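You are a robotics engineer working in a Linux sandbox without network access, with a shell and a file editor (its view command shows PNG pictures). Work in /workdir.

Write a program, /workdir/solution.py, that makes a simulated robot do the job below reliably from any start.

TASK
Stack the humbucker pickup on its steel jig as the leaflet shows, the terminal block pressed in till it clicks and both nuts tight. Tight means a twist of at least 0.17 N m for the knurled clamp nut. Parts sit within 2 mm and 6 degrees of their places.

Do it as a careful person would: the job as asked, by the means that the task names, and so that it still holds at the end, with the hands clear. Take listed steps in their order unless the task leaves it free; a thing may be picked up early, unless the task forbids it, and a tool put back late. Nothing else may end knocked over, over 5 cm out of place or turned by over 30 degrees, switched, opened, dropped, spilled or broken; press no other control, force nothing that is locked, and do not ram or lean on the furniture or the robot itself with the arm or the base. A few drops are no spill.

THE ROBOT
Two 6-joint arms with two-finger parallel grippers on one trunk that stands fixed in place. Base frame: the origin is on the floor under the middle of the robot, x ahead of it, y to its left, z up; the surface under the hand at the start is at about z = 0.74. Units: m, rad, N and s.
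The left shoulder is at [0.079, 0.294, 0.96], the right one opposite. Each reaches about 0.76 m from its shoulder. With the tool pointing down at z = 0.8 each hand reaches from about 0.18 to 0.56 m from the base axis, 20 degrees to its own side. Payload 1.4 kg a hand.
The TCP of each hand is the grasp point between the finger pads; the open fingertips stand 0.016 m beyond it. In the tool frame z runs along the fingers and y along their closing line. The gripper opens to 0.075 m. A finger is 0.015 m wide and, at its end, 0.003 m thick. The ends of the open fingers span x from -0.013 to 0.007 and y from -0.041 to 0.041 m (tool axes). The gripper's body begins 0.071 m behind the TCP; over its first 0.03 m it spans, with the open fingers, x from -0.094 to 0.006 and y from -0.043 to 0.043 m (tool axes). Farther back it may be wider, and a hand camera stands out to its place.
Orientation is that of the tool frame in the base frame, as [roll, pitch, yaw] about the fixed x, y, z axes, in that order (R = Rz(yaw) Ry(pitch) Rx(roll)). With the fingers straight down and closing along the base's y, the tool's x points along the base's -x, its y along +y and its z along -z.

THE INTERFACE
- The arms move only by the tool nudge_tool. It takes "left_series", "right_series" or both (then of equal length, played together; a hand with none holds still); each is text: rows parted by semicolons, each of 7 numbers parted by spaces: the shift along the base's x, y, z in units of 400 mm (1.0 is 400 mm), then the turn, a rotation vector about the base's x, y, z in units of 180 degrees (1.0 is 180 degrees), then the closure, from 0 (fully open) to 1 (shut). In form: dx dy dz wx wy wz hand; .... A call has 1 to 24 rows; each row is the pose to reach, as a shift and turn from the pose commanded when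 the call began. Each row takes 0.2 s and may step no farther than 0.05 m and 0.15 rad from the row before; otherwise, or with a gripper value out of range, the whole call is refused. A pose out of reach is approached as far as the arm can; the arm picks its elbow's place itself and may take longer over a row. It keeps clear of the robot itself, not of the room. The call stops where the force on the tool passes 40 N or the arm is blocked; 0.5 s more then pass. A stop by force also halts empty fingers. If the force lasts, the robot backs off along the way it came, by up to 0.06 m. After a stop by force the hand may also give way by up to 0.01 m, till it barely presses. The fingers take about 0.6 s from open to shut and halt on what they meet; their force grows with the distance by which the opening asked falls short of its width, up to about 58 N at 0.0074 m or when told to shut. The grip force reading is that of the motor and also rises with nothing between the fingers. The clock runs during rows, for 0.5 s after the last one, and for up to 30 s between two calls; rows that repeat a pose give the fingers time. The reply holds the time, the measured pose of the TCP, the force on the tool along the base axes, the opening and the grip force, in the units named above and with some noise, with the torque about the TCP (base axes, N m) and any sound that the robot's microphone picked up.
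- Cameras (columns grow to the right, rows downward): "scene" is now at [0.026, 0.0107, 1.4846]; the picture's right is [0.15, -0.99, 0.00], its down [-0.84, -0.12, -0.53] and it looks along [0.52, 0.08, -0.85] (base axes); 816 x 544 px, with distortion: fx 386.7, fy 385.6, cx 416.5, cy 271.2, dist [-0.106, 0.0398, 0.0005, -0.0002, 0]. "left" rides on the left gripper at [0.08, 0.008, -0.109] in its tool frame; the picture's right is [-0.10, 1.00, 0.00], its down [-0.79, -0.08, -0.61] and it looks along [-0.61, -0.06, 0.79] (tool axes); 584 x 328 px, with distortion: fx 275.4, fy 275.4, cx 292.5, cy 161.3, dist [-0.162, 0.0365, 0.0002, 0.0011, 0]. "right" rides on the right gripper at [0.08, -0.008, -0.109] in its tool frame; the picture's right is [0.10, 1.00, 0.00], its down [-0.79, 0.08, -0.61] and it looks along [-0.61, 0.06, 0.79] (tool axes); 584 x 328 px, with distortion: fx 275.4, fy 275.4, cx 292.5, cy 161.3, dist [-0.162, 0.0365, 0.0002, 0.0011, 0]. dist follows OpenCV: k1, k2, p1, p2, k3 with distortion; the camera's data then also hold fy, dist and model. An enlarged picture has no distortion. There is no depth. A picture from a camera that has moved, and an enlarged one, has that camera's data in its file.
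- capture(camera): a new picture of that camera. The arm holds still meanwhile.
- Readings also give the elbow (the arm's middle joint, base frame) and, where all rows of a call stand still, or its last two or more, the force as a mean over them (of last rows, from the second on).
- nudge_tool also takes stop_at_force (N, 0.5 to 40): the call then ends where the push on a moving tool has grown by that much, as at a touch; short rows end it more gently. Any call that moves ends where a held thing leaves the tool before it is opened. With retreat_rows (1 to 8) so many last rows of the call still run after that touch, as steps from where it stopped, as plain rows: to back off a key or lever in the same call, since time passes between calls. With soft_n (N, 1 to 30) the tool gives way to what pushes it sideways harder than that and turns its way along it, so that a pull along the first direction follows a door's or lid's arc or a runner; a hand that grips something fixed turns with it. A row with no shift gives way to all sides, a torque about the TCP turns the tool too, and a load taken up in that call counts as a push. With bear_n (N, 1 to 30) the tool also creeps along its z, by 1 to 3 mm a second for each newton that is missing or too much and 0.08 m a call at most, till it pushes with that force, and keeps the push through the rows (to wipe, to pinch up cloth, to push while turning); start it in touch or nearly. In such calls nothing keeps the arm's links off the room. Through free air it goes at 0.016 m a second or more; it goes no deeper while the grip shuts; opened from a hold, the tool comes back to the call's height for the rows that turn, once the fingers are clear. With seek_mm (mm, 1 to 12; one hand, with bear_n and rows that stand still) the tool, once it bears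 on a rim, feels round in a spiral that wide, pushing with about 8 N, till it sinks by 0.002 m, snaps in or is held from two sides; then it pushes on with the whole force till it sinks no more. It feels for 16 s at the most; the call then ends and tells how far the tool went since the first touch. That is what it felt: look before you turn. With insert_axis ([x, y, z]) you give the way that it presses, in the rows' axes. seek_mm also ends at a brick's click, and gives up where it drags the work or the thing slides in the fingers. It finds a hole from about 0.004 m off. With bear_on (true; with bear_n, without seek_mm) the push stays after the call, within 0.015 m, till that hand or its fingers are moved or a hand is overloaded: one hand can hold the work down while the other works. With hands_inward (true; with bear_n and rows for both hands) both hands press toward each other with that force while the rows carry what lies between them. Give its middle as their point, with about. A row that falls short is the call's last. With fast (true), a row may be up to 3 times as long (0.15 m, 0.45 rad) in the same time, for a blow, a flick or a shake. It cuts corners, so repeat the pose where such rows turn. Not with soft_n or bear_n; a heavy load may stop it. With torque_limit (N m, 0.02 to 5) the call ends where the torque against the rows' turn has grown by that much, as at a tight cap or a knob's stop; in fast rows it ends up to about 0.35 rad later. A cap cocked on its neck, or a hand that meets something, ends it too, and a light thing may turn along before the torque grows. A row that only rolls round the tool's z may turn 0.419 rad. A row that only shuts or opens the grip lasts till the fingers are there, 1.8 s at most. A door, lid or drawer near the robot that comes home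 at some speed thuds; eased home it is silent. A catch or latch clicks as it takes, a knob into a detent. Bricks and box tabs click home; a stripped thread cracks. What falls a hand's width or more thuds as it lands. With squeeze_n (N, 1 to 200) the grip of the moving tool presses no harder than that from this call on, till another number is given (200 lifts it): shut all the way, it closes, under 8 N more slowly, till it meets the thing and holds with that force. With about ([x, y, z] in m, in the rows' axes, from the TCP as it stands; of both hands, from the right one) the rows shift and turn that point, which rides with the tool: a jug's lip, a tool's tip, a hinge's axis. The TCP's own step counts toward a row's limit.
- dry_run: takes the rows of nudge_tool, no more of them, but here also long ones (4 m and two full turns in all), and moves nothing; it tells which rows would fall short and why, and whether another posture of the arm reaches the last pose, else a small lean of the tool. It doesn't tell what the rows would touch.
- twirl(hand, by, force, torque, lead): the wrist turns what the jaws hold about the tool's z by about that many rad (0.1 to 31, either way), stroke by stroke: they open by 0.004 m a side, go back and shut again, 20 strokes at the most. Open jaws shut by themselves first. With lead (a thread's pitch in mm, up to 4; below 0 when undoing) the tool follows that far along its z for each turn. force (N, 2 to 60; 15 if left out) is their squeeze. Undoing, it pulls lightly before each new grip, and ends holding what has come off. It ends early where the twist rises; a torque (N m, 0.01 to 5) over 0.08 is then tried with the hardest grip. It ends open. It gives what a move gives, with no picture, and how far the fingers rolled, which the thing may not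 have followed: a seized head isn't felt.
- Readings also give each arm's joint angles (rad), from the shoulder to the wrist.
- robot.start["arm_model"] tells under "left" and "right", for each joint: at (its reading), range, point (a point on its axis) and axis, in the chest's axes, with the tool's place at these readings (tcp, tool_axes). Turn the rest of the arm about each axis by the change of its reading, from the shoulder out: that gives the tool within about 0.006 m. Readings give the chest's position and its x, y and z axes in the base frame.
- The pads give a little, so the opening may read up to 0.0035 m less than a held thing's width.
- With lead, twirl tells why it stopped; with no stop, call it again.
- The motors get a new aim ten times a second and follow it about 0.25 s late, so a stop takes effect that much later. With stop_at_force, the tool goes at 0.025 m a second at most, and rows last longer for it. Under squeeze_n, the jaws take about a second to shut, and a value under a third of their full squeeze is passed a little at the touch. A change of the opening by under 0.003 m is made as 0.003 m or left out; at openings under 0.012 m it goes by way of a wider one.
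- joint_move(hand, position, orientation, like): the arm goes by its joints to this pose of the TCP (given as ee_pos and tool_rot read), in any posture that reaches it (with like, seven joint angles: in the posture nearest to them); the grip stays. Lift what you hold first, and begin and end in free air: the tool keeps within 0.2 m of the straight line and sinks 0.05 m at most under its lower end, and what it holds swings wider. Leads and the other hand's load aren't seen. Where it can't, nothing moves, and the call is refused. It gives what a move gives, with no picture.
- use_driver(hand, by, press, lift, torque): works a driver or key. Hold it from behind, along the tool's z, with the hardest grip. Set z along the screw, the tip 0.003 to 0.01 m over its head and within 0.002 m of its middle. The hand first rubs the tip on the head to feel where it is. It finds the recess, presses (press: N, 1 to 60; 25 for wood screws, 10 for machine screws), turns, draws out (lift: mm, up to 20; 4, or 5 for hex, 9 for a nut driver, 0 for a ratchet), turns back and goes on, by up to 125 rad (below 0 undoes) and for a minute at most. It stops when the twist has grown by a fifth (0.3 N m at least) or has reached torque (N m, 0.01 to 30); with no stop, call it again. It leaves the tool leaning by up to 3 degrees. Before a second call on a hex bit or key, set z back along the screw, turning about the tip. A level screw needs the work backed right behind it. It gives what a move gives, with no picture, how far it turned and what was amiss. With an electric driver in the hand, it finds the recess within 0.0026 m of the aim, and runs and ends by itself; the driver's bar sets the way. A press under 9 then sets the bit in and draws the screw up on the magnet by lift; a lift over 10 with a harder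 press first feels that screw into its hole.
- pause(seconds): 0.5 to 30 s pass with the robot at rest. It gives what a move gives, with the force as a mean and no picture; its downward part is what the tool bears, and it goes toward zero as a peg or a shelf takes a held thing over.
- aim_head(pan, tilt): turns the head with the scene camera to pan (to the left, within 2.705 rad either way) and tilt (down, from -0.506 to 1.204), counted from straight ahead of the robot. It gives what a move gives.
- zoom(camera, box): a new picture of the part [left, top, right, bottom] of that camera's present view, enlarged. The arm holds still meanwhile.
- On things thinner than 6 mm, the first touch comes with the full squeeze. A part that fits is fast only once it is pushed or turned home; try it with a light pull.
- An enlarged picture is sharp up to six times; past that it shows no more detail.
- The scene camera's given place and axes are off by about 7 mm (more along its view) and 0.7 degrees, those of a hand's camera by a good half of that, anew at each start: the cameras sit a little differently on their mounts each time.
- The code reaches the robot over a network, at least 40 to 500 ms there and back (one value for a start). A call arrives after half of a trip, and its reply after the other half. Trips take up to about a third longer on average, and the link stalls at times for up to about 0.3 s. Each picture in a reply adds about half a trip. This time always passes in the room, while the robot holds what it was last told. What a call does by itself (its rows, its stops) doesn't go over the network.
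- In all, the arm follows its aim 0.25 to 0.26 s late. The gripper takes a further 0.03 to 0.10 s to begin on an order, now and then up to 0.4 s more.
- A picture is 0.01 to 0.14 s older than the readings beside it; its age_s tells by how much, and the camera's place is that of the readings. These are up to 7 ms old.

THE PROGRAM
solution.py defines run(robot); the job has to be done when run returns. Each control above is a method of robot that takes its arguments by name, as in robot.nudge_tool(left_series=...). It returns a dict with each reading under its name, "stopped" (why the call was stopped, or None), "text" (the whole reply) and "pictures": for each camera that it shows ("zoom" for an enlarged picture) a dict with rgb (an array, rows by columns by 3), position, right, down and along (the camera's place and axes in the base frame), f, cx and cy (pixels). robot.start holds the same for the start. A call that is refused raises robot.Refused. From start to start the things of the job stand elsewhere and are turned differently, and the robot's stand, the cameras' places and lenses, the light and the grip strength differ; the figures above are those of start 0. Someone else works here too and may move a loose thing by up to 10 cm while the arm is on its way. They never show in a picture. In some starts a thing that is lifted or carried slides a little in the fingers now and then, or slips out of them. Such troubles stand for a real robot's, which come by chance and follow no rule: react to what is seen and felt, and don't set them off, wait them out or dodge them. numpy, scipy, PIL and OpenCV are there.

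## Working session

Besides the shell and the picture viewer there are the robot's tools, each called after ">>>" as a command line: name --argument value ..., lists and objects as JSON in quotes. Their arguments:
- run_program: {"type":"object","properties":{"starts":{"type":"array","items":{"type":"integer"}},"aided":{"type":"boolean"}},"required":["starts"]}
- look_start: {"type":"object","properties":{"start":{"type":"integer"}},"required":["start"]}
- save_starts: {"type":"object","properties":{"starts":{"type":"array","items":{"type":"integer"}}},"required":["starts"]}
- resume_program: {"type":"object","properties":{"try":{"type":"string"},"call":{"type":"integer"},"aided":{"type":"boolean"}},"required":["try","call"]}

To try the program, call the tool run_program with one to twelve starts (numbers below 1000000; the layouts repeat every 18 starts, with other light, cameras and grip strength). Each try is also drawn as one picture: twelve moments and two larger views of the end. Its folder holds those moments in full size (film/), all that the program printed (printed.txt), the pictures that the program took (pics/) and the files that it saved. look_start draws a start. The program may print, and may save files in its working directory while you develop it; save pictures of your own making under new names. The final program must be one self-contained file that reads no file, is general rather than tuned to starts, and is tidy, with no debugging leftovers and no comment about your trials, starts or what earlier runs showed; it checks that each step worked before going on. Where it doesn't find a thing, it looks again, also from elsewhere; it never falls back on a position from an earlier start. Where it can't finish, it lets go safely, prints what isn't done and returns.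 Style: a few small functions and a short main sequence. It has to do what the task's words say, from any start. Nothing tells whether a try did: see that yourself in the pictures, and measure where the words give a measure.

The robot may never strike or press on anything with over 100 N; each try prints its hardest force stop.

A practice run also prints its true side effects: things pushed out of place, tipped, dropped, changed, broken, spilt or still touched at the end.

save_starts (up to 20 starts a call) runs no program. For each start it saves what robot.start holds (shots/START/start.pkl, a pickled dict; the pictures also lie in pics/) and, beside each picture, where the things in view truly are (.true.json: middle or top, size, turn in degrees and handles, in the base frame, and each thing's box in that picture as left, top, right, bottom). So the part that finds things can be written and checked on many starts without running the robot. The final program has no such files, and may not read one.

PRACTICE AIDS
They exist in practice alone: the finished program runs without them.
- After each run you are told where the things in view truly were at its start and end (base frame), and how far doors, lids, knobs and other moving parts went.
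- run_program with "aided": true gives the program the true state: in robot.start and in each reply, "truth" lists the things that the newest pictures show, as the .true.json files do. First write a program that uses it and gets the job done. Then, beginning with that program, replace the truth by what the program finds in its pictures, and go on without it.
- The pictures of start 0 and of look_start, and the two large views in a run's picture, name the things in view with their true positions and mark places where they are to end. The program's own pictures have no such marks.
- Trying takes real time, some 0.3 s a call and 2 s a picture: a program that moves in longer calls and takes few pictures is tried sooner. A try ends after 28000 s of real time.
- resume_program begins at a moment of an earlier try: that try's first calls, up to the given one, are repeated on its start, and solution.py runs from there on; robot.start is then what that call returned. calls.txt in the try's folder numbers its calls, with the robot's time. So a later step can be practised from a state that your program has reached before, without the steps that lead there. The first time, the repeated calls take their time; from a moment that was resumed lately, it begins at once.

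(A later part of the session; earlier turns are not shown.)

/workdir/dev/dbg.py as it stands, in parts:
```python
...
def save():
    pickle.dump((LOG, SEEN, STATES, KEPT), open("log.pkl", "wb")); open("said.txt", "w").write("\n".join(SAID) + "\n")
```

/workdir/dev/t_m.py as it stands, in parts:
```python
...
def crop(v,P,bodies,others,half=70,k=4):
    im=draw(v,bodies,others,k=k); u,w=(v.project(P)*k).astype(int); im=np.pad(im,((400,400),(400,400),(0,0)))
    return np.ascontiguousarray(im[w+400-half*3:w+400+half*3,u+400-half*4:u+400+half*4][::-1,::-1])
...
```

View /tmp/end033b.png

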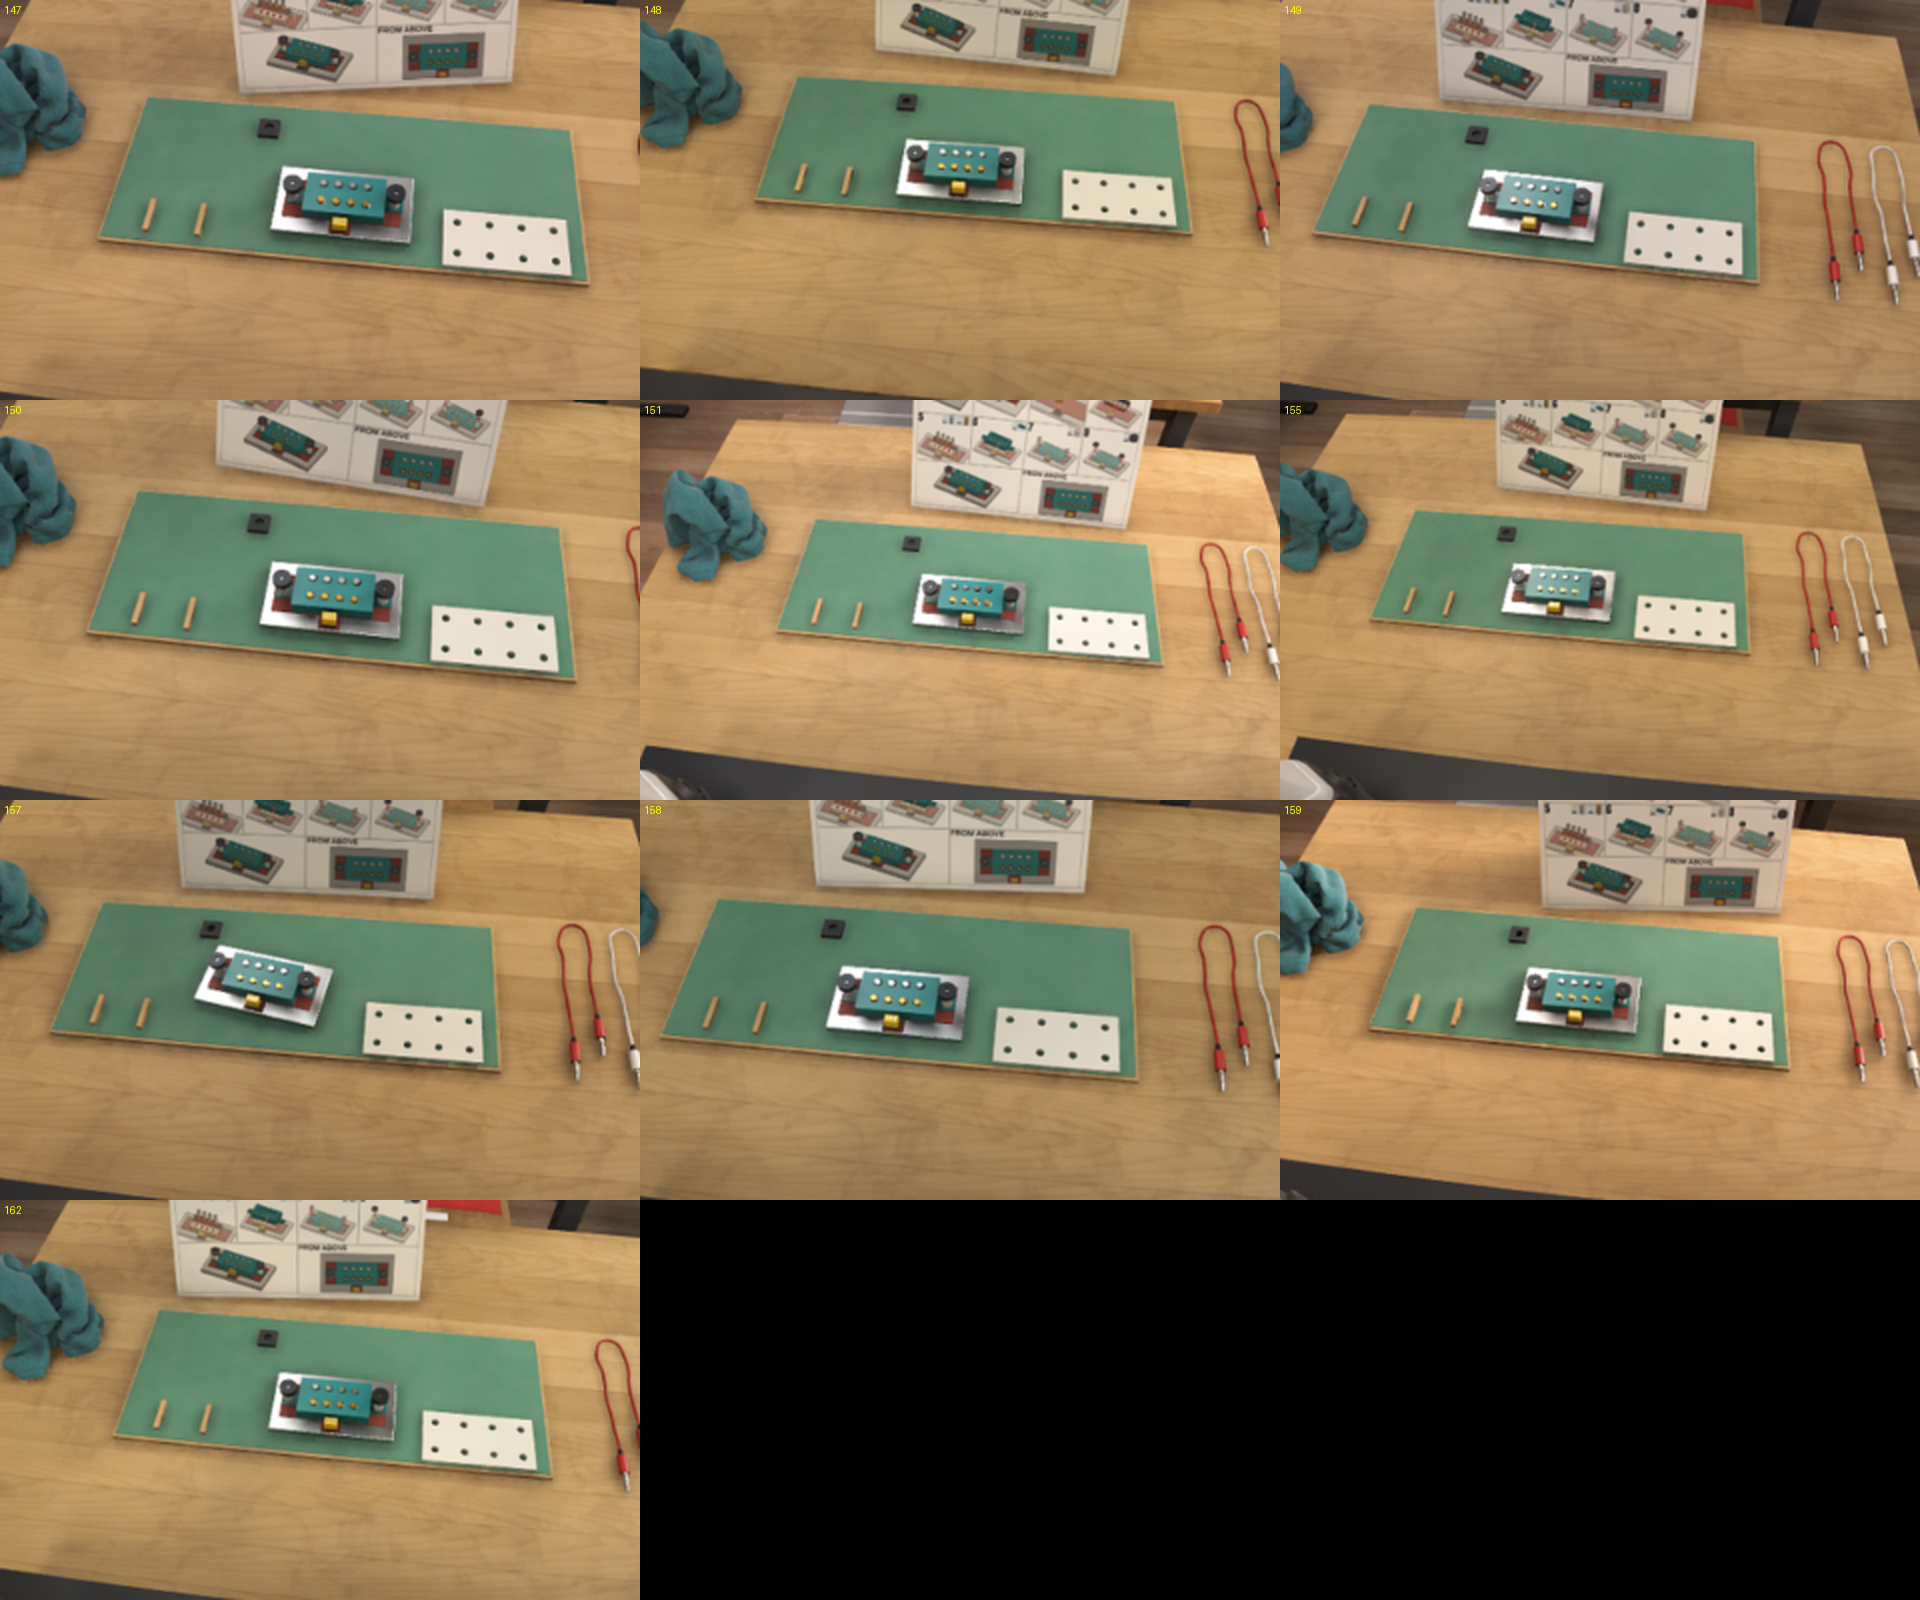

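```bash
cd /workdir; python - <<'E'
from PIL import Image, ImageDraw
import glob,os
fs=sorted(glob.glob('runs/033_start157/film/*'))
W,H=480,300
M=Image.new('RGB',(W*4,H*3))
for i,f in enumerate(fs):
    im=Image.open(f).convert('RGB').crop((160,110,480,310)).resize((W,H),Image.LANCZOS)
    ImageDraw.Draw(im).text((4,4),os.path.basename(f),fill=(255,255,0))
    M.paste(im,((i%4)*W,(i//4)*H))
M.save('/tmp/f157.png')
E
```

```text
(no output)
```

View /tmp/f157.png

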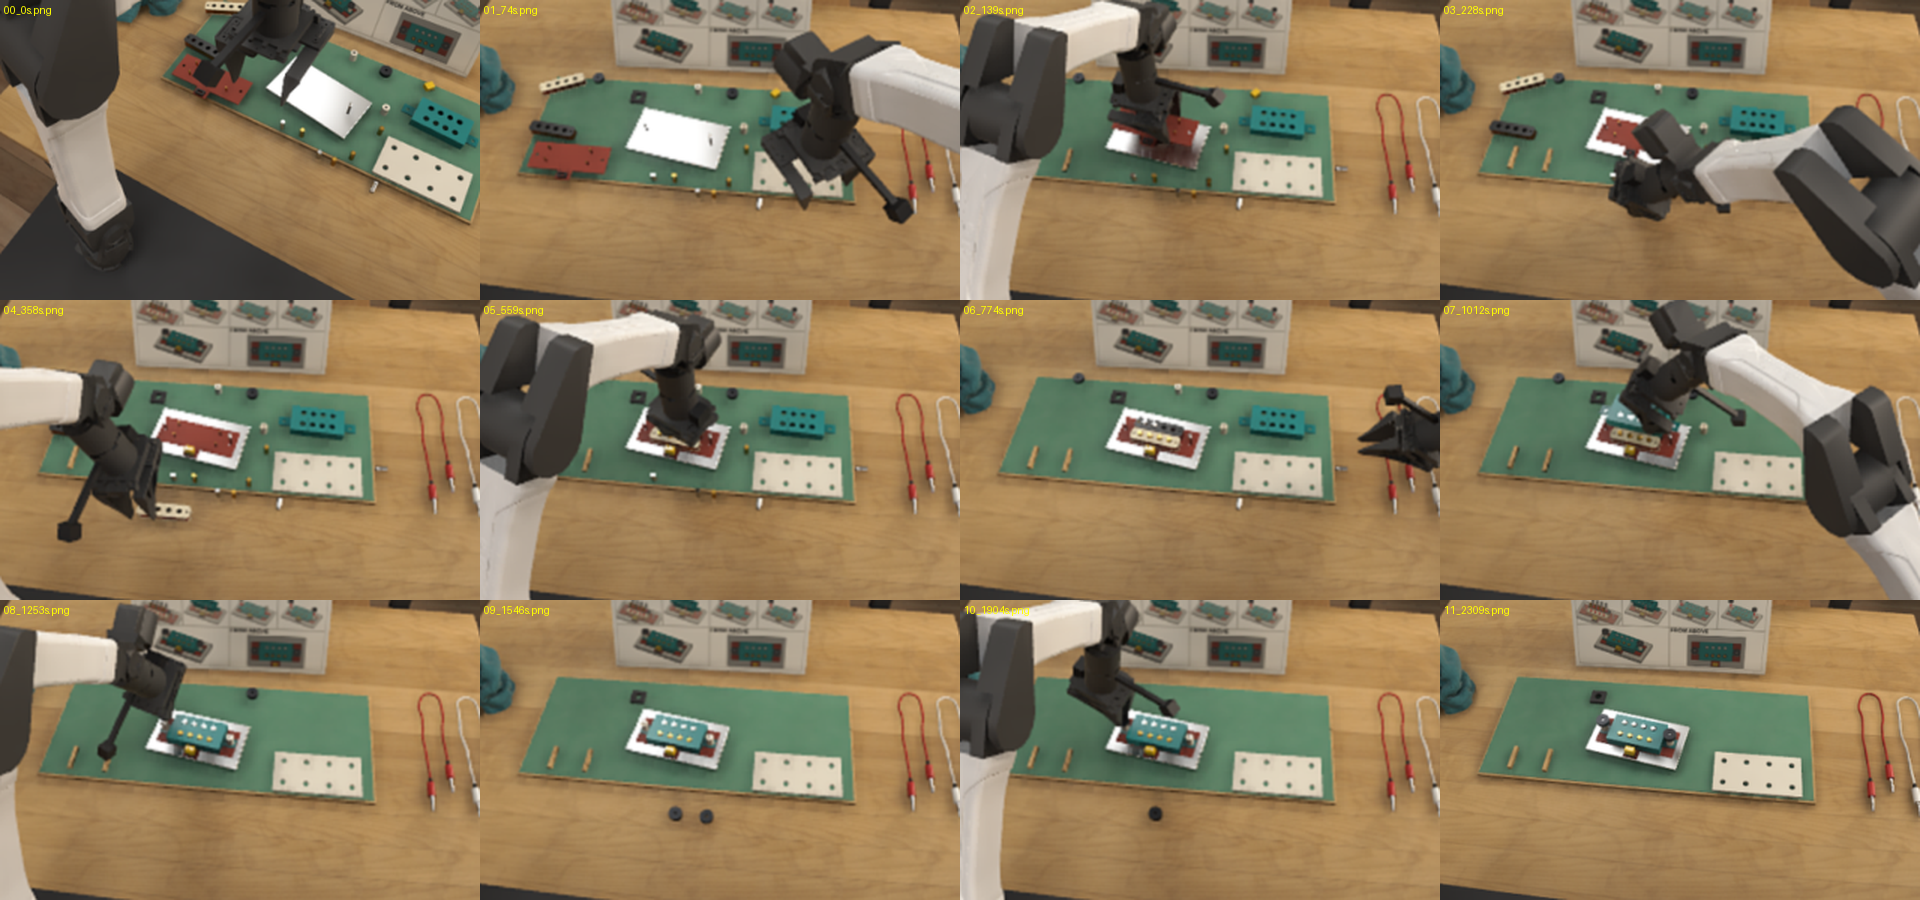

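```bash
cd /workdir; python - <<'E'
from PIL import Image, ImageDraw
import glob,os
def sheet(d,lo,hi,out,n=48):
    fs=sorted(glob.glob(d+'/pics/*.png'),key=lambda f:int(os.path.basename(f).split('_')[0]))
    fs=[f for f in fs if lo<=int(os.path.basename(f).split('_')[0])<=hi]
    step=max(1,len(fs)/n); fs=[fs[int(i*step)] for i in range(min(n,len(fs)))]
    W,H=240,150
    M=Image.new('RGB',(W*8,H*((len(fs)+7)//8)))
    for i,f in enumerate(fs):
        im=Image.open(f).convert('RGB'); im.thumbnail((W,H))
        ImageDraw.Draw(im).text((2,2),os.path.basename(f)[:-4],fill=(255,255,0))
        M.paste(im,((i%8)*W,(i//8)*H))
    M.save(out)
sheet('runs/033_start157',690,1034,'/tmp/s157.png',64)
sheet('runs/033_start147',0,1061,'/tmp/s147.png',96)
E
```

```text
(no output)
```

View /tmp/s157.png

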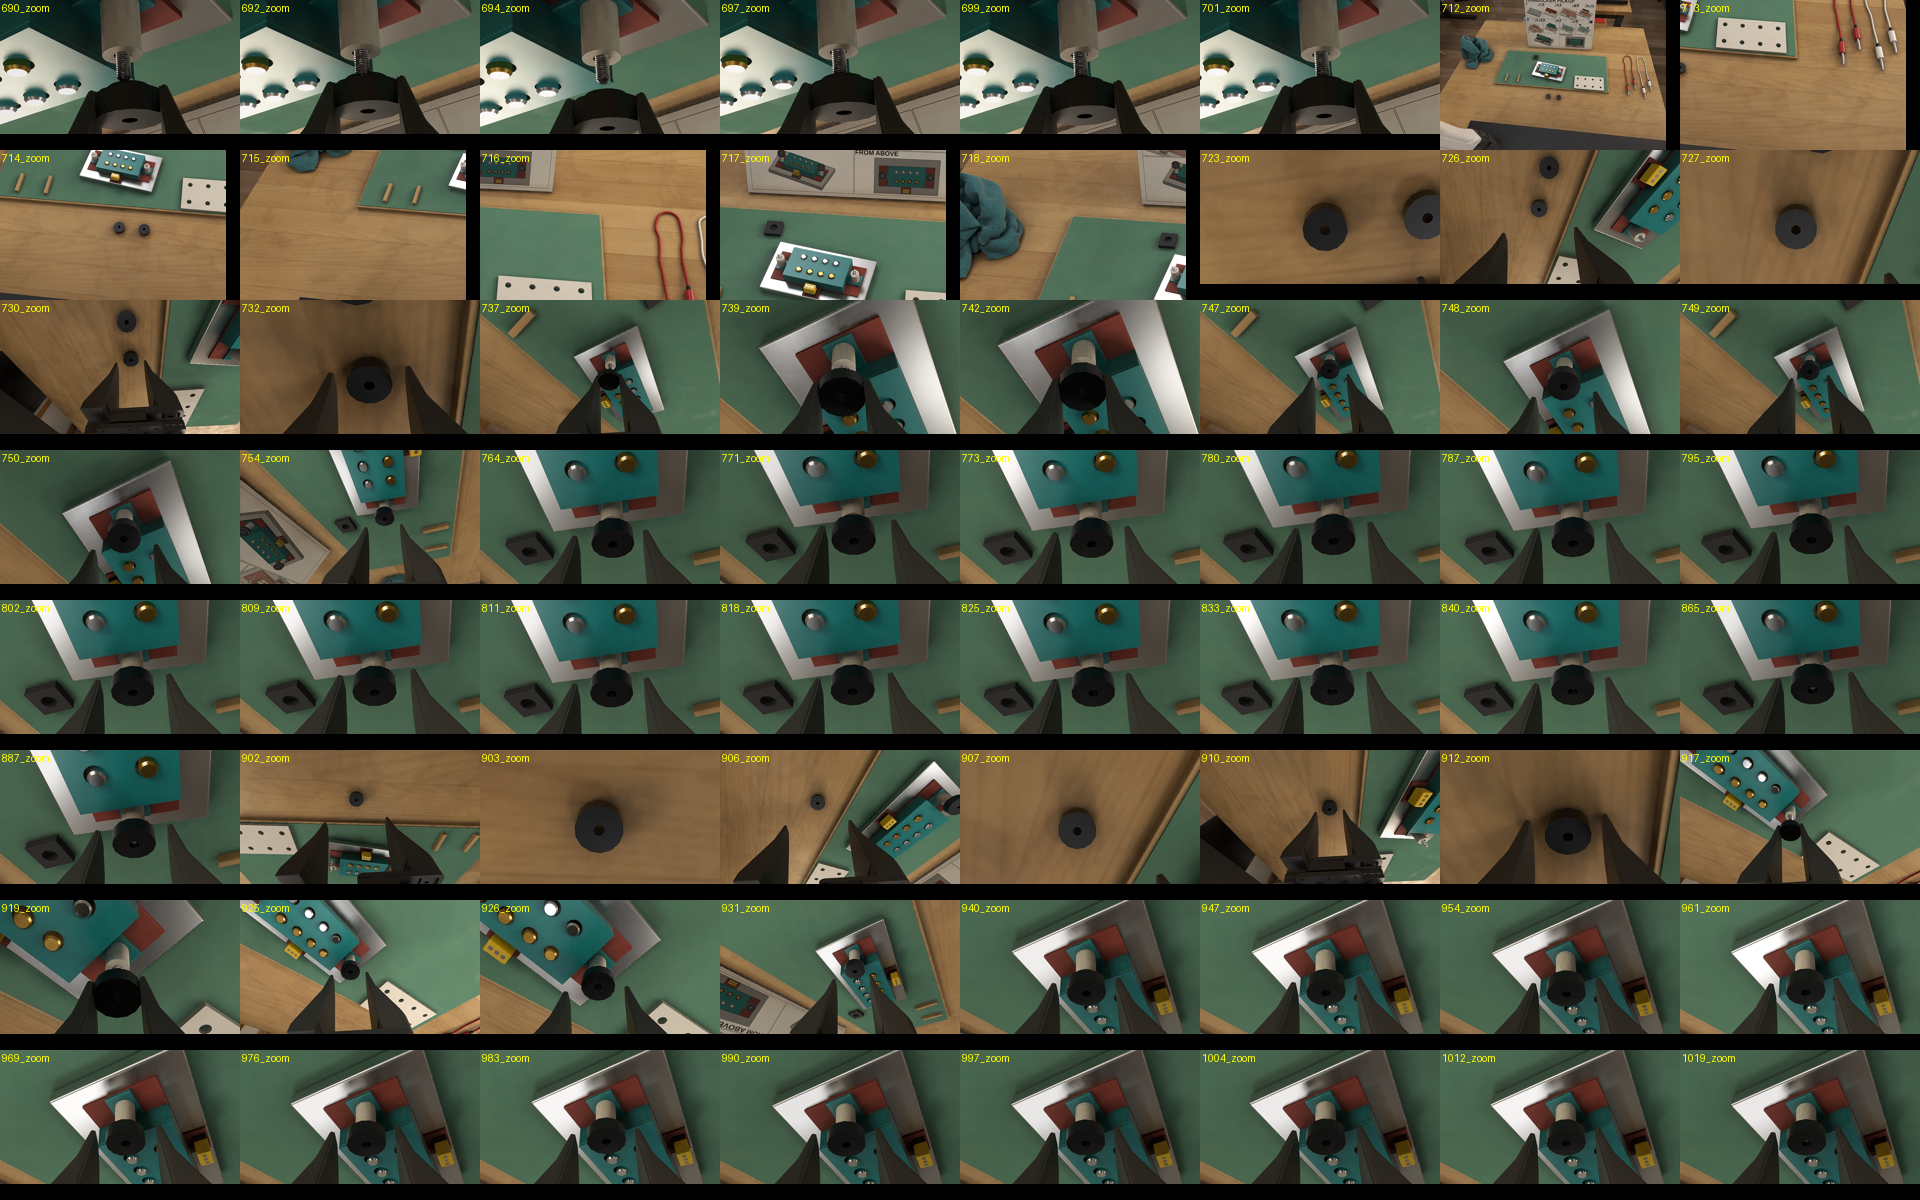

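View /tmp/s147.png

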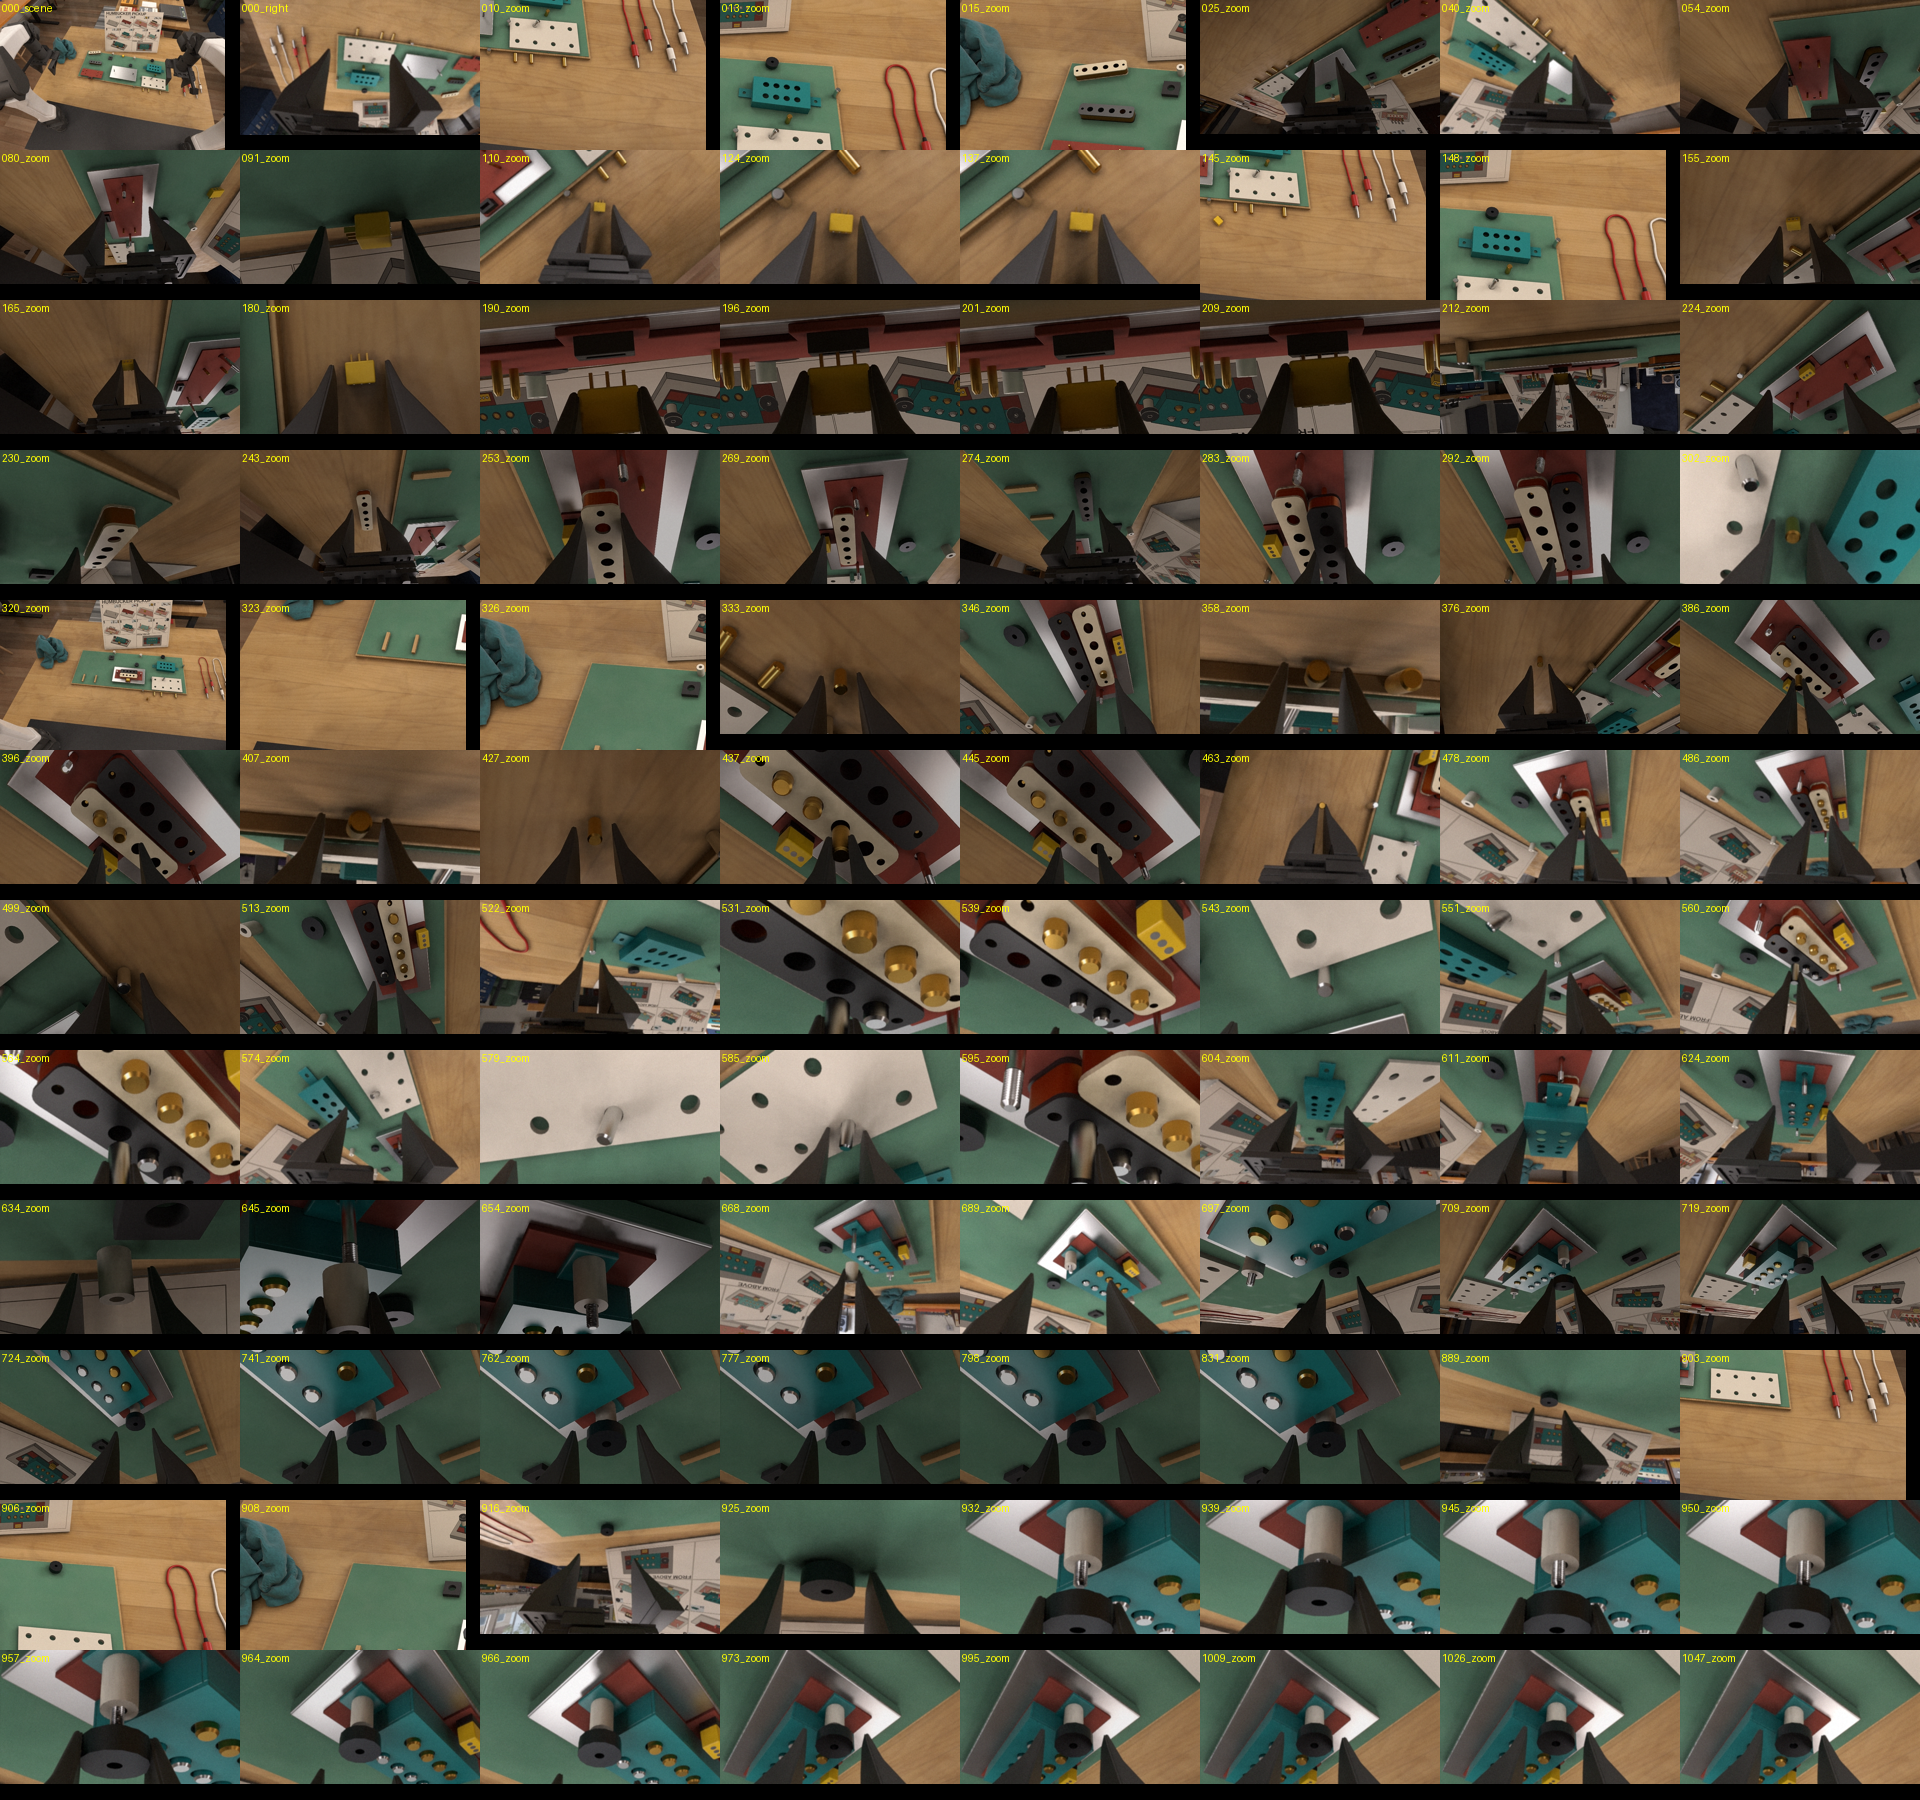

